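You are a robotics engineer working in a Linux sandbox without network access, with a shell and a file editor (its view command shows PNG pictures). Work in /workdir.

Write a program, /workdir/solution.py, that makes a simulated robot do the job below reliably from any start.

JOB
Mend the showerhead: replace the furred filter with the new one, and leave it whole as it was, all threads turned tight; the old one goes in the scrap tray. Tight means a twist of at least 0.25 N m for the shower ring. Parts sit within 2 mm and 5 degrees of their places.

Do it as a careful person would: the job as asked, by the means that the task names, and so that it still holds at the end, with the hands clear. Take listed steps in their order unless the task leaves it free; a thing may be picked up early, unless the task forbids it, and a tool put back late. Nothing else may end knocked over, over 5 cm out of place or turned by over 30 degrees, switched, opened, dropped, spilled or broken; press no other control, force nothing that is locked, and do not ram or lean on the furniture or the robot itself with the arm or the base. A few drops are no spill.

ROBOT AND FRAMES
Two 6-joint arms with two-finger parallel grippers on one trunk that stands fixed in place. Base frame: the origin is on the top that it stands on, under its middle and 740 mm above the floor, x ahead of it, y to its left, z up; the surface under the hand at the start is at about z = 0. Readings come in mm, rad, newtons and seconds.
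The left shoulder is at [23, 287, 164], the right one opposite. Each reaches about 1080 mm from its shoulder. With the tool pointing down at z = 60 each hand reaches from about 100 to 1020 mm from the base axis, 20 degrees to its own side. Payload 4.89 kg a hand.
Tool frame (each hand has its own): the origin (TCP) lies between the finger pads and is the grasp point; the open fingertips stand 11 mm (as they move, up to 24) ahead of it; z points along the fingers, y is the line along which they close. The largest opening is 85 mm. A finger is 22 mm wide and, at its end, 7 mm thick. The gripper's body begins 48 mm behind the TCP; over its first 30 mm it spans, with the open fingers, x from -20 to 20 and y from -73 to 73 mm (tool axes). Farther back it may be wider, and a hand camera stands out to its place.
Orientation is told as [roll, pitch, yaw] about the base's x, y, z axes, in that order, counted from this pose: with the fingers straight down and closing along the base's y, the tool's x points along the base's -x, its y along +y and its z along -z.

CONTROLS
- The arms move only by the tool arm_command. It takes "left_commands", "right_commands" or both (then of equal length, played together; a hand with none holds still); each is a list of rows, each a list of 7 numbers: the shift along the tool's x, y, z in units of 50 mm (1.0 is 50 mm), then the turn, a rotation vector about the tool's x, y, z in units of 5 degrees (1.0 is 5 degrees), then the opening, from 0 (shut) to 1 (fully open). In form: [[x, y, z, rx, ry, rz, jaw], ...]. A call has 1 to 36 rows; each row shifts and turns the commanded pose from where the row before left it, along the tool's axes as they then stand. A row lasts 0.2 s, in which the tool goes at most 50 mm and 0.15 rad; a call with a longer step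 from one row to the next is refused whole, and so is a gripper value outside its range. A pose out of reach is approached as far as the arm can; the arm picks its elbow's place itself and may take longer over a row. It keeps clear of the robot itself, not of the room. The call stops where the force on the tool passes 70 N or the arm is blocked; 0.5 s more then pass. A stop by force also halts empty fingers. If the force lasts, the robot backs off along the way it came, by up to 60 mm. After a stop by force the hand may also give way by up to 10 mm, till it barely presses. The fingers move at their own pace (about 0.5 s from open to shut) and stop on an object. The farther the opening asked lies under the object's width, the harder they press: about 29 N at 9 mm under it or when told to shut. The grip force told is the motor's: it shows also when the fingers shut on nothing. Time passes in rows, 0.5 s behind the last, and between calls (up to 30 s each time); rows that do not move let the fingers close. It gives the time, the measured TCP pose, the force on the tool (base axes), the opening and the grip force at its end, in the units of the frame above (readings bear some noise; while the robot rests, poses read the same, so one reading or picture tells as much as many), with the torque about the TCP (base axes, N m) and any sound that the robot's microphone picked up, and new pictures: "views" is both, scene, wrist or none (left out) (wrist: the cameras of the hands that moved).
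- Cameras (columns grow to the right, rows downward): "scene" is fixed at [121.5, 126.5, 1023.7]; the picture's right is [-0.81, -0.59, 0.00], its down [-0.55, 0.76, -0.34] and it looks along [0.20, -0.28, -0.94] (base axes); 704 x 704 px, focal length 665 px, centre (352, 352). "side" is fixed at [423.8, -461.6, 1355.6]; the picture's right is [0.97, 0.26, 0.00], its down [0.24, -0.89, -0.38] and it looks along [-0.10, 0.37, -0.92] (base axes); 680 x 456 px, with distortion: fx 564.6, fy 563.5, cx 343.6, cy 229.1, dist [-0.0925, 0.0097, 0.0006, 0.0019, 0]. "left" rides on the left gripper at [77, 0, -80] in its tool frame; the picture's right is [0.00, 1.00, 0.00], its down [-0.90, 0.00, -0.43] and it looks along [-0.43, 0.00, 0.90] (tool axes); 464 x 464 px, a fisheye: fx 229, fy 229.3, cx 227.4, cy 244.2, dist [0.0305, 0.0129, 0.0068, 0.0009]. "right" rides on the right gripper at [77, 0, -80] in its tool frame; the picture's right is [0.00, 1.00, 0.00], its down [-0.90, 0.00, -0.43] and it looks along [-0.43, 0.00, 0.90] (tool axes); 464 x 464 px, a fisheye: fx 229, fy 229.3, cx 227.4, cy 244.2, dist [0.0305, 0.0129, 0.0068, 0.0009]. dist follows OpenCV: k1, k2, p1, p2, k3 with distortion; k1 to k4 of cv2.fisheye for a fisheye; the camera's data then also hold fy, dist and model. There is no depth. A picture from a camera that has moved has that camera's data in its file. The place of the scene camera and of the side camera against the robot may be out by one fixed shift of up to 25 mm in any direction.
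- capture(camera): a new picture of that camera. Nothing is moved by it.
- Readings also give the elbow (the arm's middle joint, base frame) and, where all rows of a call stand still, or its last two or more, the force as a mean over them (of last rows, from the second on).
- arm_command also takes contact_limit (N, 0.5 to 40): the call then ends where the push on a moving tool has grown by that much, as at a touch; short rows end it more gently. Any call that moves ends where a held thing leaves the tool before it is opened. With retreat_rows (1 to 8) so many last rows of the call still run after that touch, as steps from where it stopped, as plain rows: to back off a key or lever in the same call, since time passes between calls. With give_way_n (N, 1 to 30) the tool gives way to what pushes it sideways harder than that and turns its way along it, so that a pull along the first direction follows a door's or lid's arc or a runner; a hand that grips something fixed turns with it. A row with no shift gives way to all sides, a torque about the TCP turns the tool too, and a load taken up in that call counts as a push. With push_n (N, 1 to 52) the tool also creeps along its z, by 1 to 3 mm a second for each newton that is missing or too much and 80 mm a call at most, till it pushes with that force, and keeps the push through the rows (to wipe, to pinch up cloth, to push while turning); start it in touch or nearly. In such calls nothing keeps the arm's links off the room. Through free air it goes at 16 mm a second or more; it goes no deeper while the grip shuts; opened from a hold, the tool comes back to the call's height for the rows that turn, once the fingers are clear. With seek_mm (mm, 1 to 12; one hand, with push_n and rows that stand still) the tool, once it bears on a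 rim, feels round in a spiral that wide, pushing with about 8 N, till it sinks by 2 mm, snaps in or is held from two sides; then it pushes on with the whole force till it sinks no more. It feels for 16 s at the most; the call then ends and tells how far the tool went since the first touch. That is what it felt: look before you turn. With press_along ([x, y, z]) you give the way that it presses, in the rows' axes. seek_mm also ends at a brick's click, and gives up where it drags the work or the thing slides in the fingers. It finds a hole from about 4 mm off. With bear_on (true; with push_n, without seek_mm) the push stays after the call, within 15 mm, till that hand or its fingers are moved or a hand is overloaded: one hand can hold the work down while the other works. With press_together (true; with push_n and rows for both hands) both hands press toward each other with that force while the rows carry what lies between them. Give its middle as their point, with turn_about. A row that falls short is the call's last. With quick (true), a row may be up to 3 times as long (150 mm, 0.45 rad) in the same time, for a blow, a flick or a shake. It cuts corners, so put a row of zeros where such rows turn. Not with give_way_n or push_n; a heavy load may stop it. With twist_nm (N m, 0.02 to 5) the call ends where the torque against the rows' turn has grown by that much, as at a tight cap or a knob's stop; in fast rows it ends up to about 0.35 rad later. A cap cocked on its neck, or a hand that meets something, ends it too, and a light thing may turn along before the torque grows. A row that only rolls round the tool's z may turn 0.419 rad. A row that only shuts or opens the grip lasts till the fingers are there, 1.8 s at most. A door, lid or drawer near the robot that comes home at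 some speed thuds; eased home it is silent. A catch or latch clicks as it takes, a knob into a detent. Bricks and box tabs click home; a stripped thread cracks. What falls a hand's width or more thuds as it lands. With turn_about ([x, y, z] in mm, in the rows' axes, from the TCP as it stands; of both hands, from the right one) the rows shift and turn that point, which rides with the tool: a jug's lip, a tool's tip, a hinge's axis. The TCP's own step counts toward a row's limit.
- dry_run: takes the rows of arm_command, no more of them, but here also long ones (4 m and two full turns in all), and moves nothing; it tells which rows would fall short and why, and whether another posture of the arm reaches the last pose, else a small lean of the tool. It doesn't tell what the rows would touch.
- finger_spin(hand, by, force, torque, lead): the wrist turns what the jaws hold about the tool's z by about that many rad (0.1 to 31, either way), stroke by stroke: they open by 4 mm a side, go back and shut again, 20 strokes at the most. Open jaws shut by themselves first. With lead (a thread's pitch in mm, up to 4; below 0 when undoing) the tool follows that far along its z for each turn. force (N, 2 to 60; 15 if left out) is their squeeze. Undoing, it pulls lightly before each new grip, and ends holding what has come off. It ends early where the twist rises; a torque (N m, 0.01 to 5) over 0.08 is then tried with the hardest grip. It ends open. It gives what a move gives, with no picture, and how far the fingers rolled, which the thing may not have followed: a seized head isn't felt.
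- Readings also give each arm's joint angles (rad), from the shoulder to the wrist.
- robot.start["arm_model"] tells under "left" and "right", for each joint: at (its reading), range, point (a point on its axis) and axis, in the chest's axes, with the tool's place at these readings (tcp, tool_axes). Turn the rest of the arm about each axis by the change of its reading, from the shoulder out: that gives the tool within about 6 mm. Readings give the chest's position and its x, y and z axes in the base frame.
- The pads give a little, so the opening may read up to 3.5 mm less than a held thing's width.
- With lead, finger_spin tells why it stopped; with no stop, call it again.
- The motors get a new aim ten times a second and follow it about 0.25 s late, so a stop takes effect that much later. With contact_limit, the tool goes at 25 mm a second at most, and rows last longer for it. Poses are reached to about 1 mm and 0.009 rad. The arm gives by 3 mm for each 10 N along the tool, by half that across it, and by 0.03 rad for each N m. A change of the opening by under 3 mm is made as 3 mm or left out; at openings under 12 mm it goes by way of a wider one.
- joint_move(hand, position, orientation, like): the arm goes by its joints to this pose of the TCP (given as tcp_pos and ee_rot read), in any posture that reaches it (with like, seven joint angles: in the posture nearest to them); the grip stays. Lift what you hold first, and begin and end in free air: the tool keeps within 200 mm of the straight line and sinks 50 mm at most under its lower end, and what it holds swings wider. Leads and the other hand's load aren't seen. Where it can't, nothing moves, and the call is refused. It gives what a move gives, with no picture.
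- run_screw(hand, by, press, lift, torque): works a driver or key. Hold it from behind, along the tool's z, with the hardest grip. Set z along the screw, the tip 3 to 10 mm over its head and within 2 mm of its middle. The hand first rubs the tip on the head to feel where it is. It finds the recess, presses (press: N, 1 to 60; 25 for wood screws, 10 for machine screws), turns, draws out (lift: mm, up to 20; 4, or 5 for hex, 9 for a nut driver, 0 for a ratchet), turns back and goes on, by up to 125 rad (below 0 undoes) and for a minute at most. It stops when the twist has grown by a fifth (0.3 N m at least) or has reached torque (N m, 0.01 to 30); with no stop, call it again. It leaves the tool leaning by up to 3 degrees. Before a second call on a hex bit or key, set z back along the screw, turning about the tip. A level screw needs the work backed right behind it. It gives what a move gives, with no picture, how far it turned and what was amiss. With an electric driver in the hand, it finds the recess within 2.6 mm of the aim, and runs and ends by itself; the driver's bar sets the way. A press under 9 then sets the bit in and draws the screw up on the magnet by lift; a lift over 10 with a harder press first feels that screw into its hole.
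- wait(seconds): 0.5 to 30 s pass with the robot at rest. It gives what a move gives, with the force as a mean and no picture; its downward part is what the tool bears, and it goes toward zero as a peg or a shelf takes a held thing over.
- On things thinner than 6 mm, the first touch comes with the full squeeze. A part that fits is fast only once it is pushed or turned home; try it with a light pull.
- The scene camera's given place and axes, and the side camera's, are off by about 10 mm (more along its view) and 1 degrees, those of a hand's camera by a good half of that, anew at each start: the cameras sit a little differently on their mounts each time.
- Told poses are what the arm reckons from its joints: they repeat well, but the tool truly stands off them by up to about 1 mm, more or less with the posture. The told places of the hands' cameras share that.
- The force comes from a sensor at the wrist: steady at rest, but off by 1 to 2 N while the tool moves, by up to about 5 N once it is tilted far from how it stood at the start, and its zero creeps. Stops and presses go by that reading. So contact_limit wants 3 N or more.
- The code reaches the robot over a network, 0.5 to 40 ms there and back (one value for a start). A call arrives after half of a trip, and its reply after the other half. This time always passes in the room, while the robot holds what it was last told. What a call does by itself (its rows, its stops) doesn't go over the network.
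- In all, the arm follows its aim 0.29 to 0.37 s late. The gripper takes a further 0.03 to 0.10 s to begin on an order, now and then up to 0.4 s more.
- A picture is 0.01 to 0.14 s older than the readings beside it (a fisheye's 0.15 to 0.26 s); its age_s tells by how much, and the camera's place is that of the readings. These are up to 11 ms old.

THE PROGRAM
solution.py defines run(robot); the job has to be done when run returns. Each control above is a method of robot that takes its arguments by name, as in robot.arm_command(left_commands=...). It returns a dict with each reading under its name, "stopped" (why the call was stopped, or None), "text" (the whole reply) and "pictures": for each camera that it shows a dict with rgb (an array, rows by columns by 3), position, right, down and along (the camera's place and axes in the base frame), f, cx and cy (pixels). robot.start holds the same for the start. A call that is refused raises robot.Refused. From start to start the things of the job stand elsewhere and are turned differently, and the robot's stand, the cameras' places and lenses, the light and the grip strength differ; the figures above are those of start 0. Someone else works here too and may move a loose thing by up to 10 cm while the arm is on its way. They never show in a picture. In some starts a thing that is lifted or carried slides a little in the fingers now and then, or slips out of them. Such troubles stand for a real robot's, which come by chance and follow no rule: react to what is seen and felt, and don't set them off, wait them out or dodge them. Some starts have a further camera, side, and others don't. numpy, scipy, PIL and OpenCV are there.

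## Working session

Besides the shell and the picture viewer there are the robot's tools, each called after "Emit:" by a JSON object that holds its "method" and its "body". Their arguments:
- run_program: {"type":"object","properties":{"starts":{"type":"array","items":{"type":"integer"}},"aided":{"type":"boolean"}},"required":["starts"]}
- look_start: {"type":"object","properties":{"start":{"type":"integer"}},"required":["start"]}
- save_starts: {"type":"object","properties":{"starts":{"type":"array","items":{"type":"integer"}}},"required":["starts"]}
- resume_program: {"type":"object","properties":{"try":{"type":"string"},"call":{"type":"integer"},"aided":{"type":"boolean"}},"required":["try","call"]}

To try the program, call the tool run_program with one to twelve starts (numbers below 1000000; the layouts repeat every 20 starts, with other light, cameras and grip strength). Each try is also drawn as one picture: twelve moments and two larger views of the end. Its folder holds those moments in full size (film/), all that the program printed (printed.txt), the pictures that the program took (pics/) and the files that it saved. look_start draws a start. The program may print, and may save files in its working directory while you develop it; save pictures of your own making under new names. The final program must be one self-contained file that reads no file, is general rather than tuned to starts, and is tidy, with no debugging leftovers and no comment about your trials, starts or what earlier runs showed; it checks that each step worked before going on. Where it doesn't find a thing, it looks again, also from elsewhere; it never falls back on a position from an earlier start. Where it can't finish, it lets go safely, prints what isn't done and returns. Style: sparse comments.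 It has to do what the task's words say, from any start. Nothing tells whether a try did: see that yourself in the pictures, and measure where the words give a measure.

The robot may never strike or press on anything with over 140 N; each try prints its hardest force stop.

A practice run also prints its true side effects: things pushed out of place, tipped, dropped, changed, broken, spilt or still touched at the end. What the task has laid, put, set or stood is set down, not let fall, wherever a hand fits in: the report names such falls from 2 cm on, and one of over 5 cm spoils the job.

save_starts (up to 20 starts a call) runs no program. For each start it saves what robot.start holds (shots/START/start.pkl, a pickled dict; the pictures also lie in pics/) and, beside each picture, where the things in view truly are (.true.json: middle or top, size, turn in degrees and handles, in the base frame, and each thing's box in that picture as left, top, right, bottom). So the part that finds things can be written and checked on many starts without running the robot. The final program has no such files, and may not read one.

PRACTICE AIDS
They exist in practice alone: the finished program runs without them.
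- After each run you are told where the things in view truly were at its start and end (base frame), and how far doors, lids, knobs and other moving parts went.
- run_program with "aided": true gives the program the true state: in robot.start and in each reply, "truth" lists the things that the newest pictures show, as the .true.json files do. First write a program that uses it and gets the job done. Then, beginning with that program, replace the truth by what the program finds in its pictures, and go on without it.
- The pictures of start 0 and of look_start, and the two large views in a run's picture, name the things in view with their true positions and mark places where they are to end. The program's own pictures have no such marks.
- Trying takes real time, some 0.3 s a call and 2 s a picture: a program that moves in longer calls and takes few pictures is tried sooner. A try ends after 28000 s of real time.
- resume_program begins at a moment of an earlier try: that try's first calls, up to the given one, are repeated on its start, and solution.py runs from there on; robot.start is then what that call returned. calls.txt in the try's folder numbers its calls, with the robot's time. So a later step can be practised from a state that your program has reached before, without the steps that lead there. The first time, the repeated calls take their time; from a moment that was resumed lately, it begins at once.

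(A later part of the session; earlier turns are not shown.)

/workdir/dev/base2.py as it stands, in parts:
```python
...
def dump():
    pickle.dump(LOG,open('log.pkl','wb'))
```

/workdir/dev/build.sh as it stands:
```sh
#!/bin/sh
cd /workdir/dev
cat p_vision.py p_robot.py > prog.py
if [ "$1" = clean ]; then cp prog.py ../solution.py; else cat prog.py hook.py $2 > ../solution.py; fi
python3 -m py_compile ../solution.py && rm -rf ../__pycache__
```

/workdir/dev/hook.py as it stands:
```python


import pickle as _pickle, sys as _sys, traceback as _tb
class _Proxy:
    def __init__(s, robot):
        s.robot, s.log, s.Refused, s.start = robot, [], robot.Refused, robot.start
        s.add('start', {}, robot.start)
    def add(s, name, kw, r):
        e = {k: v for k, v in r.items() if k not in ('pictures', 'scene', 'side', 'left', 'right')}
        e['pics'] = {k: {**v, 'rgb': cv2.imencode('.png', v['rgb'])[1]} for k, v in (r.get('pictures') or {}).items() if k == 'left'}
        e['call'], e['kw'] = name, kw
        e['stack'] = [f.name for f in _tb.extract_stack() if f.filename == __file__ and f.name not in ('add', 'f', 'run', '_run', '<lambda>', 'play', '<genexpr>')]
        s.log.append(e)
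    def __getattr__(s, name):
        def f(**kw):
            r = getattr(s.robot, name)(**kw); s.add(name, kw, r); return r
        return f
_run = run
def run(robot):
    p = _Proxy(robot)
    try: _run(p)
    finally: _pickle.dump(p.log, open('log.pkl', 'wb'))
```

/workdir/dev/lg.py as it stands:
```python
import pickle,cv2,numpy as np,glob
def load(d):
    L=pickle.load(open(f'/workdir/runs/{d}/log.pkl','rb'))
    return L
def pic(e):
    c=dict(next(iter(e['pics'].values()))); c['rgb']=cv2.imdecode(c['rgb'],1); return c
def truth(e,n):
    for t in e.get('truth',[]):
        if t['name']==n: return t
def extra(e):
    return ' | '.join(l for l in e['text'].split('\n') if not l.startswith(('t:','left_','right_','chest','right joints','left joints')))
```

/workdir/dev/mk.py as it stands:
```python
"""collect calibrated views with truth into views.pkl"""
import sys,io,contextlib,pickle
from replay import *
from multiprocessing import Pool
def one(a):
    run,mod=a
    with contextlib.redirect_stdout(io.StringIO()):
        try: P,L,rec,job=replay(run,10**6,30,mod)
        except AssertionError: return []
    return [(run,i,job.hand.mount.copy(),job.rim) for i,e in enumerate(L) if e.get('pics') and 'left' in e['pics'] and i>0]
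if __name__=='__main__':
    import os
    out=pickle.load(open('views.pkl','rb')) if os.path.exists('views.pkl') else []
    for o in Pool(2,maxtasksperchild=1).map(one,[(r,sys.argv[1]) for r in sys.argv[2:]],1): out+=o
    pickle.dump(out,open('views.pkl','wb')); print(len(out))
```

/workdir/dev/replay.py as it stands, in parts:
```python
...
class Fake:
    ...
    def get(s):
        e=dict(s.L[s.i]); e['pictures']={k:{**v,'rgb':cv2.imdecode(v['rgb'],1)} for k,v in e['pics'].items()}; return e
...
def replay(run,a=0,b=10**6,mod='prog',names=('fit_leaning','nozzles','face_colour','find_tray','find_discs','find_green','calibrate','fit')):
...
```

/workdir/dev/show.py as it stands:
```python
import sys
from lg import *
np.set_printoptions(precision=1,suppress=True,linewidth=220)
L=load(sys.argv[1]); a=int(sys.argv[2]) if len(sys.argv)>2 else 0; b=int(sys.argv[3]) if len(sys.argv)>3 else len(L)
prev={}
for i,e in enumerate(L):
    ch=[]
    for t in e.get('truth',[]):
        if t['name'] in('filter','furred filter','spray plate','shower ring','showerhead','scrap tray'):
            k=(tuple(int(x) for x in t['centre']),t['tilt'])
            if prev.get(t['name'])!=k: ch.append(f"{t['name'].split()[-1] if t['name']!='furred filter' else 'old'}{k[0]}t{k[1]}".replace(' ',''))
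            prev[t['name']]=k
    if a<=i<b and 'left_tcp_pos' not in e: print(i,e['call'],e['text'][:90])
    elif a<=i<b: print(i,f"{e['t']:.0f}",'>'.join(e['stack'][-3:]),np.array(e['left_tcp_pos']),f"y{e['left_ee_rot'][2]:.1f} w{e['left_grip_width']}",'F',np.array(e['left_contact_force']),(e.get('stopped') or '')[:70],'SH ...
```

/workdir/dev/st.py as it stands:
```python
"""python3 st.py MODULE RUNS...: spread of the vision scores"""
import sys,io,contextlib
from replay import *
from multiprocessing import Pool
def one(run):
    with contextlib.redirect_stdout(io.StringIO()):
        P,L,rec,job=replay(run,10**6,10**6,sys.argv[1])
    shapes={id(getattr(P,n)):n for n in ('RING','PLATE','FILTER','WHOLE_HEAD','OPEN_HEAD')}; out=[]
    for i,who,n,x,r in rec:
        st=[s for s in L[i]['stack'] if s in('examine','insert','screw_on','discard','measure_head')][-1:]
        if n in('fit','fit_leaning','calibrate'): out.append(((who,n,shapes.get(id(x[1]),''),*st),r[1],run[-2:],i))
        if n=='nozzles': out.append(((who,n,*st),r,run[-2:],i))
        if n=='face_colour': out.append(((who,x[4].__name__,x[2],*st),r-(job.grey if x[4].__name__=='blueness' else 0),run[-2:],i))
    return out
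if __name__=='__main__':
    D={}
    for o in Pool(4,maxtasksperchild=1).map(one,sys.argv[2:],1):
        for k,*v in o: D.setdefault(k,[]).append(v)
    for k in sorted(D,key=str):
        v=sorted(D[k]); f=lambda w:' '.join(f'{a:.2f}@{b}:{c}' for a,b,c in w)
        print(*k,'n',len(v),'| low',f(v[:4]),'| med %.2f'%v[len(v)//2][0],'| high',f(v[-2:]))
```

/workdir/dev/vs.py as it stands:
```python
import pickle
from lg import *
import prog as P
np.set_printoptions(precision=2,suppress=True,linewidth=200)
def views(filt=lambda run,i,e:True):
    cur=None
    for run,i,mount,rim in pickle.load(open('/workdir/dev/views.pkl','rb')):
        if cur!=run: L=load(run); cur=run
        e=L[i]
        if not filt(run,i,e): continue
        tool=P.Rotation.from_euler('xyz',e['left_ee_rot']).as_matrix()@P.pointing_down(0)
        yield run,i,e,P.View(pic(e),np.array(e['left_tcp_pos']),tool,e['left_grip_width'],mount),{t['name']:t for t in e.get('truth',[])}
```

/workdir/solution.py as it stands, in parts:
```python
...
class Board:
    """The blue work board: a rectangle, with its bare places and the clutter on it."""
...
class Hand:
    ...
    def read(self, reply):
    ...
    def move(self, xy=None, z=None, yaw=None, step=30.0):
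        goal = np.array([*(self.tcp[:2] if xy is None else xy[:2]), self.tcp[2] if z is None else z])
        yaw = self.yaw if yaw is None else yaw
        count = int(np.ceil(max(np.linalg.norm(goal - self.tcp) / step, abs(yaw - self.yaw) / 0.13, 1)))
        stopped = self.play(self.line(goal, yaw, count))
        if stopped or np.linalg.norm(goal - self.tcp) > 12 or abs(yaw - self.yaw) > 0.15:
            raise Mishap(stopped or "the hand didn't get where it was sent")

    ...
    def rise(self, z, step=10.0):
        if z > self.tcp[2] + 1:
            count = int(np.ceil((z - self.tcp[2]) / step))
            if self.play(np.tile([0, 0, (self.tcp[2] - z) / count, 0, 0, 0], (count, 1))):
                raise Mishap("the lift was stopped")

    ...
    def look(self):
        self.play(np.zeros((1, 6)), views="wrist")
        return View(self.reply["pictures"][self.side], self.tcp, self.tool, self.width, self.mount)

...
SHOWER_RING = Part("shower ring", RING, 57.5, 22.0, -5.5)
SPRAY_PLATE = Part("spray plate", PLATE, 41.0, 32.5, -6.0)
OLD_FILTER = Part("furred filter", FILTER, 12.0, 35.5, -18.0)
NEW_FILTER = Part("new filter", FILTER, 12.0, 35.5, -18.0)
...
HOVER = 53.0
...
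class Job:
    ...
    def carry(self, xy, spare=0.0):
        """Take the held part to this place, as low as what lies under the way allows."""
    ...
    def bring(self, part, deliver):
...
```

```bash
cd /workdir/dev
python3 - <<'EOF'
import io,contextlib,pickle
from replay import *
with contextlib.redirect_stdout(io.StringIO()): P,L,rec,job=replay('018_start62',10**6,79,'v3')
st=dict(head=job.head,tray=job.tray,grey=job.grey,first_place=job.first_place,mount=job.hand.mount,board=job.board.__dict__)
pickle.dump(st,open('state62.pkl','wb'))
for i,e in enumerate(L):
    if e['stack'][-2:]==['hover','look'] or 'spin' in e['stack']: print(i,e['stack'][-3],e['left_tcp_pos'],end=' | ')
EOF
cat > drop.py <<'EOF'


def restore(robot, state='/workdir/dev/state62.pkl'):
    job = Job(robot); st = STATE
    job.hand.mount[:] = st['mount']; job.board = Board.__new__(Board); job.board.__dict__.update({k: np.array(v) for k, v in st['board'].items()})
    for k in ('head', 'tray', 'first_place'): setattr(job, k, np.array(st[k]))
    job.grey = st['grey']
    job.places = {SHOWER_RING: None, SPRAY_PLATE: None, OLD_FILTER: None, NEW_FILTER: None}
    for p, xy in zip(job.places, PLACES): job.places[p] = np.array(xy, float)
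    return job
TRUE = {'shower ring': 'shower ring', 'spray plate': 'spray plate', 'furred filter': 'furred filter', 'new filter': 'filter'}
def true(job, part):
    for t in job.hand.reply.get('truth', []):
        if t['name'] == TRUE[part.name]: return [int(x) for x in t['centre']], t['tilt']
def drop(job, part, angle, offset, inward=True):
    h = job.hand; d = np.array([np.cos(np.radians(angle)), np.sin(np.radians(angle))])
    s = -1 if inward else 1
    job.carry(job.head[:2]); z = h.tcp[2]
    h.move(job.head[:2] + d * (offset - s * 22), z)
    step = np.r_[s * d * 20, 0] @ h.tool
    rows = [[*(step / 50).tolist(), 0, 0, 0, o / 85] for o in (h.jaw, part.width + 25, part.width + 25)]
    h.jaw = part.width + 25
    h.read(h.robot.arm_command(left_commands=rows)); h.rise(job.rim + HOVER); h.look()
    job.held = None; job.places[part] = h.tcp[:2]
    print('DROP', part.name, angle, offset, true(job, part), flush=True)
def _run(robot):
    job = restore(robot)
    try: trials(job)
    except (Unfinished, Mishap) as e: print('STOP', e)
EOF
cat > mkdrop.sh <<'EOF'
#!/bin/sh
# mkdrop.sh trialfile call  -> solution.py for resume_program 018_start62 at that call
cd /workdir/dev; ./build.sh drop drop.py
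python3 - $1 $2 <<'PY'
import pickle,sys,numpy as np
from lg import *
st=pickle.load(open('state62.pkl','rb'))
def plain(x): return {k:plain(v) for k,v in x.items()} if isinstance(x,dict) else np.round(x,5).tolist()
L=load('018_start62'); T={}
for e in L[:int(sys.argv[2])+1]: T.update({t['name']:t['centre'][:2] for t in e.get('truth',[])})
open('../solution.py','a').write(f"\nSTATE={plain(st)}\nPLACES={[T.get(n,T['spray plate']) for n in ('shower ring','spray plate','furred filter','filter')]}\n"+open(sys.argv[1]).read())
PY
EOF
chmod +x mkdrop.sh; cat > k1.py <<'EOF'
def trials(job):
    for a, o in ((-100, 50), (-100, 42), (180, 34), (0, 28), (-100, 22), (-60, 14), (75, 40), (75, 60)):
        job.bring(NEW_FILTER, lambda p: drop(job, p, a, o))
    job.bring(NEW_FILTER, job.park)
EOF
```

```text
27 examine [300.5, -80.3, 104.5] | 33 pick [299.9, -78.9, 75.2] | 44 examine [299.4, -79.7, 104.2] | 60 examine [300.2, -79.4, 104.6] | 77 discard [380.6, 191.1, 105.0] | 80 examine [231.8, -250.9, 103.9] | 83 examine [233.9, -257.7, 105.3] | 98 insert [299.9, -79.1, 104.8] | 101 examine [405.9, -32.6, 104.4] | 119 insert [299.3, -78.8, 104.8] | 122 examine [364.3, -179.2, 105.5] | 138 insert [300.5, -78.9, 104.9] | 144 bring [298.8, -78.3, 65.1] | 145 bring [298.0, -78.7, 65.1] | 149 screw_on [300.0, -78.4, 104.7] | 
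```

```bash
cd /workdir/dev; ./mkdrop.sh k1.py 77; grep -c . ../runs/018_start62/calls.txt; sed -n 75,79p ../runs/018_start62/calls.txt; python3 -m py_compile ../solution.py; rm -rf ../__pycache__
```

```text
159
75 184.7 s arm_command
76 185.6 s arm_command
77 186.5 s arm_command
78 186.5 s dry_run
79 190.4 s arm_commandTraceback (most recent call last):
  File "<stdin>", line 6, in <module>
KeyError: 'centre'
```

Emit:
{"method": "resume_program", "body": {"try": "018_start62", "call": 77, "aided": true}}

```text
start 62: the program crashed; ended at 186 s after 0 calls; force stops 0; side effects: none; picture: runs/019_start62/film.png
truly, at the start (base frame, mm): filter middle [234.0, -257.0, 21.0], turned 60.0 degrees; spray plate middle [300.0, -80.0, 55.0], turned -90.0 degrees; shower ring middle [300.0, -80.0, 50.0], turned -90.0 degrees; scrap top [380.0, 190.0, 16.0], turned -90.0 degrees; showerhead leaflet middle [638.0, -30.0, 133.0], turned -89.0 degrees; scrap tray middle [380.0, 190.0, 23.0], turned -90.0 degrees; blue work board middle [350.0, -50.0, 16.0], turned -90.0 degrees; showerhead middle [300.0, -4.0, 32.0], turned -90.0 degrees
truly, at the end (base frame, mm): filter middle [234.0, -257.0, 21.0], turned 60.0 degrees; spray plate middle [404.0, -32.0, 21.0], turned -90.0 degrees; shower ring middle [364.0, -179.0, 20.0], turned 10.0 degrees; furred filter middle [381.0, 191.0, 25.0], turned -90.0 degrees; scrap top [380.0, 190.0, 16.0], turned -90.0 degrees; scrap tray middle [380.0, 190.0, 23.0], turned -90.0 degrees; showerhead middle [300.0, -2.0, 32.0], turned -90.0 degrees; blue work board middle [350.0, -50.0, 16.0], turned -90.0 degrees; showerhead leaflet middle [638.0, -30.0, 133.0], turned -89.0 degrees
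truly, parts that move: letter flap of flat 7 turns from 0 (shut) to 80 (open) degrees: -0 at the start, -0 to -0 on the way, -0 at the end; letter box door of flat 5 turns from 0 (shut) to 88 (open) degrees: 0 at the start, 0 to 0 on the way, 0 at the end; letter box door of flat 7 turns from 0 (shut) to 88 (open) degrees: 0 at the start, 0 to 0 on the way, 0 at the end
Traceback (most recent call last):
  File "solution.py", line 925, in run
    try: _run(p)
         ~~~~^^^
  File "solution.py", line 953, in _run
    job = restore(robot)
  File "solution.py", line 930, in restore
    job = Job(robot); st = STATE
                           ^^^^^
NameError: name 'STATE' is not defined. Did you mean: 'PLATE'?
```

```bash
cd /workdir/dev; sed -i "s/for t in e.get('truth',\[\])})/for t in e.get('truth',[]) if 'centre' in t})/" mkdrop.sh; ./mkdrop.sh k1.py 77; tail -c 600 ../solution.py; wc -l prog.py
```

```text
, [207.4, 226.2], [207.4, 230.7], [207.4, 235.2], [207.4, 239.7], [208.9, 227.7], [208.9, 232.2], [208.9, 236.7], [204.4, 263.7], [204.4, 268.2], [204.4, 272.7], [204.4, 277.2], [205.9, 266.7], [205.9, 271.2], [205.9, 275.7], [207.4, 265.2], [207.4, 269.7], [207.4, 274.2], [208.9, 272.7], [208.9, 277.2]]}}
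PLACES=[[364.0, -179.0], [404.0, -32.0], [381.0, 191.0], [234.0, -257.0]]
def trials(job):
    for a, o in ((-100, 50), (-100, 42), (180, 34), (0, 28), (-100, 22), (-60, 14), (75, 40), (75, 60)):
        job.bring(NEW_FILTER, lambda p: drop(job, p, a, o))
    job.bring(NEW_FILTER, job.park)
904 prog.py
```

Emit:
{"method": "resume_program", "body": {"try": "018_start62", "call": 77, "aided": true}}

```text
start 62: the program ran to its end; ended at 414 s after 165 calls; force stops 0; side effects: none; picture: runs/020_start62/film.png
truly, at the start (base frame, mm): filter middle [234.0, -257.0, 21.0], turned 60.0 degrees; spray plate middle [300.0, -80.0, 55.0], turned -90.0 degrees; shower ring middle [300.0, -80.0, 50.0], turned -90.0 degrees; scrap top [380.0, 190.0, 16.0], turned -90.0 degrees; showerhead leaflet middle [638.0, -30.0, 133.0], turned -89.0 degrees; scrap tray middle [380.0, 190.0, 23.0], turned -90.0 degrees; blue work board middle [350.0, -50.0, 16.0], turned -90.0 degrees; showerhead middle [300.0, -4.0, 32.0], turned -90.0 degrees
truly, at the end (base frame, mm): filter middle [365.0, -74.0, 22.0], turned 51.0 degrees; spray plate middle [404.0, -32.0, 21.0], turned -90.0 degrees; shower ring middle [364.0, -179.0, 20.0], turned 10.0 degrees; furred filter middle [381.0, 191.0, 25.0], turned -90.0 degrees; scrap top [380.0, 190.0, 16.0], turned -90.0 degrees; showerhead middle [300.0, -2.0, 32.0], turned -90.0 degrees; blue work board middle [350.0, -50.0, 16.0], turned -90.0 degrees; scrap tray middle [380.0, 190.0, 23.0], turned -90.0 degrees; showerhead leaflet middle [638.0, -30.0, 133.0], turned -89.0 degrees
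truly, parts that move: letter box door of flat 7 turns from 0 (shut) to 88 (open) degrees: 0 at the start, 0 to 0 on the way, 0 at the end; letter box lock of flat 7 turns from 0 (shut) to 90 (open) degrees: 0 at the start, 0 to 0 on the way, 0 at the end; letter flap of flat 7 turns from 0 (shut) to 80 (open) degrees: -0 at the start, -0 to -0 on the way, -0 at the end
DROP new filter -100 50 ([290, -143, 21], 0)
DROP new filter -100 42 ([291, -127, 29], 30)
Trying again: the new filter has to be laid flat first.
DROP new filter 180 34 ([253, -79, 21], 0)
DROP new filter 0 28 ([365, -74, 22], 140)
STOP the new filter wasn't found
```

```bash
cd /workdir/dev; ./build.sh; cp prog.py v4.py
```

```text
(no output)
```

Emit:
{"method": "run_program", "body": {"starts": [83,87,93,97,98,99,101,104,108,111,112,114], "aided": true}}

```text
start 83: the program ran to its end; ended at 366 s after 166 calls; force stops 0; side effects: none; picture: runs/021_start83/film.png
truly, at the start (base frame, mm): filter middle [209.0, -208.0, 21.0], turned -89.0 degrees; spray plate middle [300.0, -80.0, 55.0], turned -90.0 degrees; shower ring middle [300.0, -80.0, 50.0], turned -90.0 degrees; scrap top [380.0, 190.0, 16.0], turned -90.0 degrees; showerhead leaflet middle [629.0, -25.0, 133.0], turned -89.0 degrees; scrap tray middle [380.0, 190.0, 23.0], turned -90.0 degrees; blue work board middle [350.0, -50.0, 16.0], turned -90.0 degrees; showerhead middle [300.0, -4.0, 32.0], turned -90.0 degrees; letter box door of flat 7 middle [262.0, -646.0, 267.0], turned to 0.0 degrees (shut 0.0, open 88.0); letter flap of flat 7 middle [262.0, -646.0, 300.0], turned to -0.0 degrees (shut 0.0, open 80.0)
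truly, at the end (base frame, mm): filter middle [299.0, -79.0, 43.0], turned -90.0 degrees; spray plate middle [299.0, -79.0, 55.0], turned -91.0 degrees; shower ring middle [299.0, -80.0, 50.0], turned 25.0 degrees; furred filter middle [381.0, 190.0, 25.0], turned -90.0 degrees; scrap top [380.0, 190.0, 16.0], turned -90.0 degrees; showerhead middle [300.0, -3.0, 32.0], turned -91.0 degrees; blue work board middle [350.0, -50.0, 16.0], turned -90.0 degrees; scrap tray middle [380.0, 190.0, 23.0], turned -90.0 degrees; showerhead leaflet middle [629.0, -25.0, 133.0], turned -89.0 degrees
truly, parts that move: letter box door of flat 7 turns from 0 (shut) to 88 (open) degrees: 0 at the start, 0 to 0 on the way, 0 at the end; letter flap of flat 7 turns from 0 (shut) to 80 (open) degrees: -0 at the start, -0 to -0 on the way, -0 at the end
The showerhead is mended.

start 87: the program ran to its end; ended at 395 s after 172 calls; force stops 0; side effects: none; picture: runs/021_start87/film.png
truly, at the start (base frame, mm): filter middle [225.0, -40.0, 21.0], turned 161.0 degrees; spray plate middle [300.0, -80.0, 55.0], turned -90.0 degrees; shower ring middle [300.0, -80.0, 50.0], turned -90.0 degrees; scrap top [380.0, 190.0, 16.0], turned -90.0 degrees; showerhead leaflet middle [631.0, 4.0, 133.0], turned -92.0 degrees; scrap tray middle [380.0, 190.0, 23.0], turned -90.0 degrees
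truly, at the end (base frame, mm): spray plate middle [300.0, -80.0, 55.0], turned -90.0 degrees; shower ring middle [300.0, -81.0, 50.0], turned -4.0 degrees; furred filter middle [382.0, 191.0, 25.0], turned -90.0 degrees; scrap top [380.0, 190.0, 16.0], turned -90.0 degrees; showerhead middle [300.0, -4.0, 32.0], turned -90.0 degrees; blue work board middle [350.0, -50.0, 16.0], turned -90.0 degrees; scrap tray middle [380.0, 190.0, 23.0], turned -90.0 degrees; showerhead leaflet middle [631.0, 4.0, 133.0], turned -92.0 degrees
truly, parts that move: letter box door of flat 7 turns from 0 (shut) to 88 (open) degrees: 0 at the start, 0 to 0 on the way, 0 at the end
Trying again: the new filter wasn't caught.
The showerhead is mended.

start 93: the program ran to its end; ended at 426 s after 195 calls; force stops 0; side effects: none; picture: runs/021_start93/film.png
truly, at the start (base frame, mm): filter middle [225.0, -128.0, 21.0], turned -13.0 degrees; spray plate middle [300.0, -80.0, 55.0], turned -90.0 degrees; shower ring middle [300.0, -80.0, 50.0], turned -90.0 degrees; scrap top [380.0, 190.0, 16.0], turned -90.0 degrees; scrap tray middle [380.0, 190.0, 23.0], turned -90.0 degrees; showerhead leaflet middle [642.0, -64.0, 133.0], turned -92.0 degrees; blue work board middle [350.0, -50.0, 16.0], turned -90.0 degrees; showerhead middle [300.0, -4.0, 32.0], turned -90.0 degrees
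truly, at the end (base frame, mm): filter middle [299.0, -80.0, 43.0], turned -12.0 degrees; spray plate middle [299.0, -80.0, 55.0], turned -90.0 degrees; shower ring middle [300.0, -80.0, 50.0], turned 4.0 degrees; furred filter middle [381.0, 191.0, 25.0], turned -90.0 degrees; scrap top [380.0, 190.0, 16.0], turned -90.0 degrees; showerhead middle [300.0, -3.0, 32.0], turned -90.0 degrees; blue work board middle [350.0, -50.0, 16.0], turned -90.0 degrees; scrap tray middle [380.0, 190.0, 23.0], turned -90.0 degrees; showerhead leaflet middle [642.0, -64.0, 133.0], turned -92.0 degrees
Trying again: the shower ring wasn't caught.
Trying again: stopped in row 1 (left hand): the held thing left the tool; the commanded pose is now the measured one.
The showerhead is mended.

start 97: the program ran to its end; ended at 375 s after 169 calls; force stops 0; side effects: none; picture: runs/021_start97/film.png
truly, at the start (base frame, mm): filter middle [199.0, -159.0, 21.0], turned -143.0 degrees; spray plate middle [300.0, -80.0, 55.0], turned -90.0 degrees; shower ring middle [300.0, -80.0, 50.0], turned -90.0 degrees; scrap top [380.0, 190.0, 16.0], turned -90.0 degrees; showerhead leaflet middle [633.0, -30.0, 133.0], turned -88.0 degrees; scrap tray middle [380.0, 190.0, 23.0], turned -90.0 degrees; showerhead middle [300.0, -4.0, 32.0], turned -90.0 degrees; blue work board middle [350.0, -50.0, 16.0], turned -90.0 degrees; letter box door of flat 7 middle [262.0, -646.0, 267.0], turned to 0.0 degrees (shut 0.0, open 88.0)
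truly, at the end (base frame, mm): filter middle [300.0, -80.0, 43.0], turned -143.0 degrees; spray plate middle [300.0, -80.0, 55.0], turned -90.0 degrees; shower ring middle [300.0, -80.0, 50.0], turned -1.0 degrees; furred filter middle [381.0, 191.0, 25.0], turned -90.0 degrees; scrap top [380.0, 190.0, 16.0], turned -90.0 degrees; showerhead middle [301.0, -4.0, 32.0], turned -90.0 degrees; blue work board middle [350.0, -50.0, 16.0], turned -90.0 degrees; scrap tray middle [380.0, 190.0, 23.0], turned -90.0 degrees; showerhead leaflet middle [633.0, -30.0, 133.0], turned -88.0 degrees
truly, parts that move: letter box door of flat 7 turns from 0 (shut) to 88 (open) degrees: 0 at the start, 0 to 0 on the way, 0 at the end
The showerhead is mended.

start 98: the program ran to its end; ended at 394 s after 185 calls; force stops 0; side effects: none; picture: runs/021_start98/film.png
truly, at the start (base frame, mm): filter middle [197.0, -38.0, 21.0], turned -47.0 degrees; spray plate middle [300.0, -30.0, 55.0], turned -90.0 degrees; shower ring middle [300.0, -30.0, 50.0], turned -90.0 degrees; scrap top [380.0, 240.0, 16.0], turned -90.0 degrees; showerhead leaflet middle [637.0, -22.0, 133.0], turned -89.0 degrees; scrap tray middle [380.0, 240.0, 23.0], turned -90.0 degrees; blue work board middle [350.0, 0.0, 16.0], turned -90.0 degrees; showerhead middle [300.0, 46.0, 32.0], turned -90.0 degrees
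truly, at the end (base frame, mm): filter middle [300.0, -30.0, 43.0], turned -47.0 degrees; spray plate middle [300.0, -31.0, 55.0], turned -83.0 degrees; shower ring middle [299.0, -30.0, 50.0], turned 2.0 degrees; furred filter middle [382.0, 239.0, 25.0], turned -90.0 degrees; scrap top [380.0, 240.0, 16.0], turned -90.0 degrees; showerhead middle [300.0, 46.0, 32.0], turned -90.0 degrees; blue work board middle [350.0, 0.0, 16.0], turned -90.0 degrees; scrap tray middle [380.0, 240.0, 23.0], turned -90.0 degrees; showerhead leaflet middle [637.0, -22.0, 133.0], turned -89.0 degrees
Trying again: the spray plate slipped out of the fingers.
Trying again: stopped in row 5 (left hand): the held thing left the tool; the commanded pose is now the measured one.
The showerhead is mended.

start 99: the program ran to its end; ended at 387 s after 181 calls; force stops 0; side effects: none; picture: runs/021_start99/film.png
truly, at the start (base frame, mm): filter middle [207.0, -173.0, 21.0], turned -138.0 degrees; spray plate middle [300.0, -80.0, 55.0], turned -90.0 degrees; shower ring middle [300.0, -80.0, 50.0], turned -90.0 degrees; scrap top [380.0, 190.0, 16.0], turned -90.0 degrees; showerhead leaflet middle [644.0, -73.0, 133.0], turned -89.0 degrees; scrap tray middle [380.0, 190.0, 23.0], turned -90.0 degrees; letter box door of flat 5 middle [262.0, -646.0, 392.0], turned to 0.0 degrees (shut 0.0, open 88.0); letter flap of flat 5 middle [262.0, -646.0, 425.0], turned to -0.0 degrees (shut 0.0, open 80.0); blue work board middle [350.0, -50.0, 16.0], turned -90.0 degrees
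truly, at the end (base frame, mm): filter middle [300.0, -80.0, 43.0], turned -139.0 degrees; spray plate middle [300.0, -80.0, 55.0], turned -91.0 degrees; shower ring middle [301.0, -80.0, 50.0], turned 0.0 degrees; furred filter middle [382.0, 190.0, 25.0], turned -90.0 degrees; scrap top [380.0, 190.0, 16.0], turned -90.0 degrees; showerhead middle [300.0, -4.0, 32.0], turned -90.0 degrees; blue work board middle [350.0, -50.0, 16.0], turned -90.0 degrees; scrap tray middle [380.0, 190.0, 23.0], turned -90.0 degrees; showerhead leaflet middle [644.0, -73.0, 133.0], turned -89.0 degrees
truly, parts that move: letter box door of flat 5 turns from 0 (shut) to 88 (open) degrees: 0 at the start, 0 to 0 on the way, 0 at the end; letter flap of flat 5 turns from 0 (shut) to 80 (open) degrees: -0 at the start, -0 to -0 on the way, -0 at the end; letter box lock of flat 5 turns from 0 (shut) to 90 (open) degrees: 0 at the start, 0 to 0 on the way, 0 at the end
The showerhead is mended.

start 101: the program ran to its end; ended at 379 s after 174 calls; force stops 0; side effects: none; picture: runs/021_start101/film.png
truly, at the start (base frame, mm): filter middle [221.0, -98.0, 21.0], turned -50.0 degrees; spray plate middle [300.0, -80.0, 55.0], turned -90.0 degrees; shower ring middle [300.0, -80.0, 50.0], turned -90.0 degrees; scrap top [380.0, 190.0, 16.0], turned -90.0 degrees; showerhead leaflet middle [635.0, -69.0, 133.0], turned -93.0 degrees; scrap tray middle [380.0, 190.0, 23.0], turned -90.0 degrees; showerhead middle [300.0, -4.0, 32.0], turned -90.0 degrees; blue work board middle [350.0, -50.0, 16.0], turned -90.0 degrees
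truly, at the end (base frame, mm): filter middle [300.0, -80.0, 43.0], turned -50.0 degrees; spray plate middle [301.0, -80.0, 55.0], turned -89.0 degrees; shower ring middle [300.0, -80.0, 50.0], turned 17.0 degrees; furred filter middle [381.0, 190.0, 25.0], turned -90.0 degrees; scrap top [380.0, 190.0, 16.0], turned -90.0 degrees; showerhead middle [300.0, -3.0, 32.0], turned -90.0 degrees; blue work board middle [350.0, -50.0, 16.0], turned -90.0 degrees; scrap tray middle [380.0, 190.0, 23.0], turned -90.0 degrees; showerhead leaflet middle [635.0, -69.0, 133.0], turned -93.0 degrees
The showerhead is mended.

start 104: the program ran to its end; ended at 6 s after 2 calls; force stops 0; side effects: none; picture: runs/021_start104/film.png
truly, at the start (base frame, mm): filter middle [157.0, 24.0, 21.0], turned 12.0 degrees; spray plate middle [250.0, 20.0, 55.0], turned -90.0 degrees; shower ring middle [250.0, 20.0, 50.0], turned -90.0 degrees; scrap top [330.0, 290.0, 16.0], turned -90.0 degrees; showerhead leaflet middle [591.0, 55.0, 133.0], turned -92.0 degrees; blue work board middle [300.0, 50.0, 16.0], turned -90.0 degrees; showerhead middle [250.0, 96.0, 32.0], turned -90.0 degrees; scrap tray middle [330.0, 290.0, 23.0], turned -90.0 degrees
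truly, at the end (base frame, mm): filter middle [157.0, 24.0, 21.0], turned 12.0 degrees; spray plate middle [250.0, 20.0, 55.0], turned -90.0 degrees; shower ring middle [250.0, 20.0, 50.0], turned -90.0 degrees; scrap top [330.0, 290.0, 16.0], turned -90.0 degrees; letter flap of flat 5 middle [212.0, -546.0, 425.0], turned to -0.0 degrees (shut 0.0, open 80.0); letter box door of flat 5 middle [212.0, -546.0, 392.0], turned to 0.0 degrees (shut 0.0, open 88.0); letter box lock of flat 5 middle [112.0, -560.0, 375.0], turned to 0.0 degrees (shut 0.0, open 90.0); letter flap of flat 7 middle [212.0, -546.0, 300.0], turned to -0.0 degrees (shut 0.0, open 80.0); letter flap of flat 6 middle [-58.0, -546.0, 425.0], turned to -0.0 degrees (shut 0.0, open 80.0); letter box door of flat 6 middle [-58.0, -546.0, 392.0], turned to 0.0 degrees (shut 0.0, open 88.0); letter box door of flat 7 middle [212.0, -546.0, 267.0], turned to 0.0 degrees (shut 0.0, open 88.0); letter box lock of flat 7 middle [112.0, -560.0, 250.0], turned to 0.0 degrees (shut 0.0, open 90.0); scrap tray middle [330.0, 290.0, 23.0], turned -90.0 degrees
truly, parts that move: letter box door of flat 5 turns from 0 (shut) to 88 (open) degrees: 0 at the start, 0 to 0 on the way, 0 at the end; letter box door of flat 7 turns from 0 (shut) to 88 (open) degrees: 0 at the start, 0 to 0 on the way, 0 at the end; letter flap of flat 5 turns from 0 (shut) to 80 (open) degrees: -0 at the start, -0 to -0 on the way, -0 at the end; letter box lock of flat 5 turns from 0 (shut) to 90 (open) degrees: 0 at the start, 0 to 0 on the way, 0 at the end; letter flap of flat 7 turns from 0 (shut) to 80 (open) degrees: -0 at the start, -0 to -0 on the way, -0 at the end; letter flap of flat 6 turns from 0 (shut) to 80 (open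) degrees: -0 at the start, -0 to -0 on the way, -0 at the end; letter box door of flat 6 turns from 0 (shut) to 88 (open) degrees: 0 at the start, 0 to 0 on the way, 0 at the end; letter box lock of flat 7 turns from 0 (shut) to 90 (open) degrees: 0 at the start, 0 to 0 on the way, 0 at the end
Stopped: stopped in row 11 (right hand): the arm was blocked (forearm on something outside); the commanded pose is now the measured one. Not done: make room, find the parts, take the ring off, take the spray plate out, scrap the furred filter, fit the new filter, fit the spray plate, screw the ring on tight, slide the head back to its place.

start 108: the program ran to its end; ended at 375 s after 165 calls; force stops 0; side effects: none; picture: runs/021_start108/film.png
truly, at the start (base frame, mm): filter middle [182.0, -72.0, 21.0], turned -57.0 degrees; spray plate middle [250.0, -80.0, 55.0], turned -90.0 degrees; shower ring middle [250.0, -80.0, 50.0], turned -90.0 degrees; scrap top [330.0, 190.0, 16.0], turned -90.0 degrees; showerhead leaflet middle [596.0, -129.0, 133.0], turned -89.0 degrees; scrap tray middle [330.0, 190.0, 23.0], turned -90.0 degrees
truly, at the end (base frame, mm): filter middle [249.0, -81.0, 43.0], turned -57.0 degrees; spray plate middle [249.0, -81.0, 55.0], turned -91.0 degrees; shower ring middle [249.0, -80.0, 50.0], turned 20.0 degrees; furred filter middle [332.0, 190.0, 25.0], turned -90.0 degrees; scrap top [330.0, 190.0, 16.0], turned -90.0 degrees; showerhead middle [250.0, -4.0, 32.0], turned -91.0 degrees; blue work board middle [300.0, -50.0, 16.0], turned -90.0 degrees; scrap tray middle [330.0, 190.0, 23.0], turned -90.0 degrees; showerhead leaflet middle [596.0, -129.0, 133.0], turned -89.0 degrees
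The showerhead is mended.

start 111: the program ran to its end; ended at 383 s after 171 calls; force stops 0; side effects: none; picture: runs/021_start111/film.png
truly, at the start (base frame, mm): filter middle [196.0, -251.0, 21.0], turned -53.0 degrees; spray plate middle [300.0, -80.0, 55.0], turned -90.0 degrees; shower ring middle [300.0, -80.0, 50.0], turned -90.0 degrees; scrap top [380.0, 190.0, 16.0], turned -90.0 degrees; showerhead leaflet middle [628.0, -61.0, 133.0], turned -90.0 degrees; scrap tray middle [380.0, 190.0, 23.0], turned -90.0 degrees; blue work board middle [350.0, -50.0, 16.0], turned -90.0 degrees; showerhead middle [300.0, -4.0, 32.0], turned -90.0 degrees
truly, at the end (base frame, mm): spray plate middle [299.0, -80.0, 55.0], turned -90.0 degrees; shower ring middle [300.0, -80.0, 50.0], turned 16.0 degrees; furred filter middle [381.0, 190.0, 25.0], turned -90.0 degrees; scrap top [380.0, 190.0, 16.0], turned -90.0 degrees; showerhead middle [300.0, -3.0, 32.0], turned -90.0 degrees; blue work board middle [350.0, -50.0, 16.0], turned -90.0 degrees; showerhead leaflet middle [628.0, -61.0, 133.0], turned -90.0 degrees; scrap tray middle [380.0, 190.0, 23.0], turned -90.0 degrees
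The showerhead is mended.

start 112: the program ran to its end; ended at 158 s after 84 calls; force stops 0; side effects: none; picture: runs/021_start112/film.png
truly, at the start (base frame, mm): filter middle [85.0, -137.0, 19.0], turned -96.0 degrees; spray plate middle [200.0, -30.0, 55.0], turned -90.0 degrees; shower ring middle [200.0, -30.0, 50.0], turned -90.0 degrees; scrap top [280.0, 240.0, 16.0], turned -90.0 degrees; showerhead leaflet middle [541.0, -12.0, 133.0], turned -91.0 degrees; scrap tray middle [280.0, 240.0, 23.0], turned -90.0 degrees
truly, at the end (base frame, mm): filter middle [85.0, -137.0, 19.0], turned -96.0 degrees; spray plate middle [200.0, -30.0, 55.0], turned -90.0 degrees; shower ring middle [200.0, -30.0, 50.0], turned -90.0 degrees; scrap top [280.0, 240.0, 16.0], turned -90.0 degrees; showerhead middle [200.0, 46.0, 32.0], turned -90.0 degrees; blue work board middle [250.0, 0.0, 16.0], turned -90.0 degrees; scrap tray middle [280.0, 240.0, 23.0], turned -90.0 degrees; showerhead leaflet middle [541.0, -12.0, 133.0], turned -91.0 degrees
truly, parts that move: letter flap of flat 7 turns from 0 (shut) to 80 (open) degrees: -0 at the start, -0 to -0 on the way, -0 at the end; letter box door of flat 5 turns from 0 (shut) to 88 (open) degrees: 0 at the start, 0 to 0 on the way, 0 at the end; letter box door of flat 7 turns from 0 (shut) to 88 (open) degrees: 0 at the start, 0 to 0 on the way, 0 at the end
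Stopped: the showerhead, the new filter and the scrap tray weren't all found. Not done: find the parts, take the ring off, take the spray plate out, scrap the furred filter, fit the new filter, fit the spray plate, screw the ring on tight, slide the head back to its place.

start 114: the program ran to its end; ended at 389 s after 170 calls; force stops 0; side effects: none; picture: runs/021_start114/film.png
truly, at the start (base frame, mm): filter middle [196.0, -265.0, 21.0], turned -51.0 degrees; spray plate middle [300.0, -80.0, 55.0], turned -90.0 degrees; shower ring middle [300.0, -80.0, 50.0], turned -90.0 degrees; scrap top [380.0, 190.0, 16.0], turned -90.0 degrees; showerhead leaflet middle [631.0, -36.0, 133.0], turned -91.0 degrees; scrap tray middle [380.0, 190.0, 23.0], turned -90.0 degrees; blue work board middle [350.0, -50.0, 16.0], turned -90.0 degrees; letter flap of flat 7 middle [262.0, -646.0, 300.0], turned to -0.0 degrees (shut 0.0, open 80.0); showerhead middle [300.0, -4.0, 32.0], turned -90.0 degrees; letter box door of flat 7 middle [262.0, -646.0, 267.0], turned to 0.0 degrees (shut 0.0, open 88.0); letter box door of flat 5 middle [262.0, -646.0, 392.0], turned to 0.0 degrees (shut 0.0, open 88.0)
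truly, at the end (base frame, mm): filter middle [300.0, -81.0, 43.0], turned -51.0 degrees; spray plate middle [300.0, -81.0, 55.0], turned -89.0 degrees; shower ring middle [300.0, -81.0, 50.0], turned 30.0 degrees; furred filter middle [381.0, 190.0, 25.0], turned -90.0 degrees; scrap top [380.0, 190.0, 16.0], turned -90.0 degrees; showerhead middle [300.0, -4.0, 32.0], turned -90.0 degrees; blue work board middle [350.0, -50.0, 16.0], turned -90.0 degrees; scrap tray middle [380.0, 190.0, 23.0], turned -90.0 degrees; showerhead leaflet middle [631.0, -36.0, 133.0], turned -91.0 degrees
truly, parts that move: letter flap of flat 7 turns from 0 (shut) to 80 (open) degrees: -0 at the start, -0 to -0 on the way, -0 at the end; letter box door of flat 7 turns from 0 (shut) to 88 (open) degrees: 0 at the start, 0 to 0 on the way, 0 at the end; letter box door of flat 5 turns from 0 (shut) to 88 (open) degrees: 0 at the start, 0 to 0 on the way, 0 at the end
The showerhead is mended.
```

```bash
cd /workdir/dev; python3 - <<'EOF'
from lg import *
for r in ('021_start104','021_start112','021_start108','021_start83'):
    L=load(r); print(r)
    for e in L[:4]: print('  ',e['right_tcp_pos'],e['right_elbow'],e['right_joint angles'])
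EOF
python3 replay.py 021_start112 0 45 v4 | grep -v "^ \[" | cut -c1-150; python3 show.py 021_start112 20 26 | cut -c1-190; cat ../runs/011_start4/printed.txt | head -5 | cut -c1-250
```

```text
021_start104
   [474.3, -23.7, 351.9] [113.0, -380.9, 584.0] [0.527, 0.155, 0.0, 1.391, 1.545, 1.571, 0.527]
   [330.1, -299.3, 339.9] [-164.0, -400.8, 524.9] [-0.054, -0.559, 0.0, 1.981, 1.426, 1.567, -0.054]
   [166.7, -239.1, 544.8] [-157.1, -493.1, 521.9] [0.356, -0.569, 0.0, 1.401, 0.843, 1.58, 0.368]
021_start112
   [506.5, -241.3, 355.6] [29.1, -415.9, 587.9] [0.098, -0.072, 0.0, 1.616, 1.546, 1.571, 0.098]
   [330.1, -300.3, 340.4] [-163.9, -401.0, 524.9] [-0.054, -0.559, 0.0, 1.981, 1.426, 1.569, -0.054]
   [41.1, -189.9, 700.3] [18.2, -477.0, 583.0] [1.037, -0.166, 0.0, 0.579, 0.415, 1.573, 1.037]
   [41.4, -189.5, 700.3] [19.1, -476.0, 583.1] [1.033, -0.164, 0.0, 0.576, 0.414, 1.571, 1.033]
021_start108
   [589.0, -332.3, 290.8] [92.0, -416.0, 587.8] [-0.089, 0.073, 0.0, 1.639, 1.712, 1.569, -0.089]
   [589.0, -332.2, 339.7] [86.9, -415.0, 588.0] [-0.089, 0.063, 0.0, 1.524, 1.588, 1.569, -0.089]
   [329.5, -299.9, 339.7] [-165.0, -400.9, 524.2] [-0.054, -0.56, 0.0, 1.984, 1.426, 1.571, -0.052]
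   [42.3, -189.5, 701.3] [20.1, -473.0, 584.0] [1.026, -0.157, 0.0, 0.565, 0.403, 1.569, 1.026]
021_start83
   [589.2, -378.8, 287.6] [87.1, -418.0, 588.1] [-0.176, 0.061, 0.0, 1.66, 1.721, 1.573, -0.176]
   [588.9, -378.7, 340.1] [81.9, -416.9, 589.0] [-0.176, 0.051, 0.0, 1.538, 1.588, 1.573, -0.176]
   [329.7, -299.9, 340.8] [-164.0, -402.0, 524.9] [-0.049, -0.557, 0.0, 1.981, 1.426, 1.574, -0.049]
   [41.9, -191.0, 700.1] [16.1, -478.2, 582.9] [1.023, -0.171, 0.0, 0.585, 0.417, 1.567, 1.023]
   5 survey find_discs  [[196.1 -38.1]
   5 survey find_tray  [274.85 241.65]
   5 survey find_green  [[  81.24 -148.6 ]]
   7 measure_head fit WHOLE_HEAD (array([194.51, -32.86,  65.54,   0.  ,   0.  ]), 0.87)
   21 measure_head calibrate  (array([200.46, -30.34,  52.  ,   0.  ,   0.  ]), 0.36)
   23 measure_head fit WHOLE_HEAD (array([188.78, 113.31,  43.7 ,   0.  ,   0.  ]), 0.37)
   23 measure_head nozzles  False
   25 survey find_discs  [[ 196.5   85.1]
   25 survey find_green  [[  79.36 -142.77]]
   27 measure_head fit WHOLE_HEAD (array([188.84, 104.46,  42.22,   0.  ,   0.  ]), 0.4)
   27 measure_head nozzles  False
   29 measure_head fit WHOLE_HEAD (array([194.38, -33.01,  65.82,   0.  ,   0.  ]), 0.87)
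   43 measure_head calibrate  (array([200.44, -30.56,  52.  ,   0.  ,   0.  ]), 0.34)
20 37 survey>measure_head>move [194.2 -33.3 190.3] y-3.1 w85.2 F [ 0.   0.1 -0.6]    
21 38 survey>measure_head>look [194.4 -33.4 190. ] y-3.1 w85.2 F [ 0.1  0.1 -0.6]    
22 44 survey>measure_head>move [195.5 105.1 189.9] y-0.0 w85.2 F [ 0.  -0.6 -0.5]    
23 44 survey>measure_head>look [195.5 105.  189.9] y-0.0 w85.2 F [-0.2 -0.5 -0.2]    
24 47 survey>overview>move [ 321.7 -170.1  279.6] y0.0 w85.2 F [-0.1  0.1 -0.3]    
25 48 survey>overview>look [ 321.8 -169.7  279.7] y0.0 w85.2 F [-0.4  0.4 -0.3]    
(140, -190, 690) [ 138.8 -190.   689.8] [0.661, -0.178, 0.0, 0.651, 0.475, 1.574, 0.66] [-4.0, -460.9, 582.3]
(40, -190, 700) [  40.2 -189.1  700.2] [1.04, -0.157, 0.0, 0.571, 0.407, 1.571, 1.04] [20.0, -473.9, 583.9]
```

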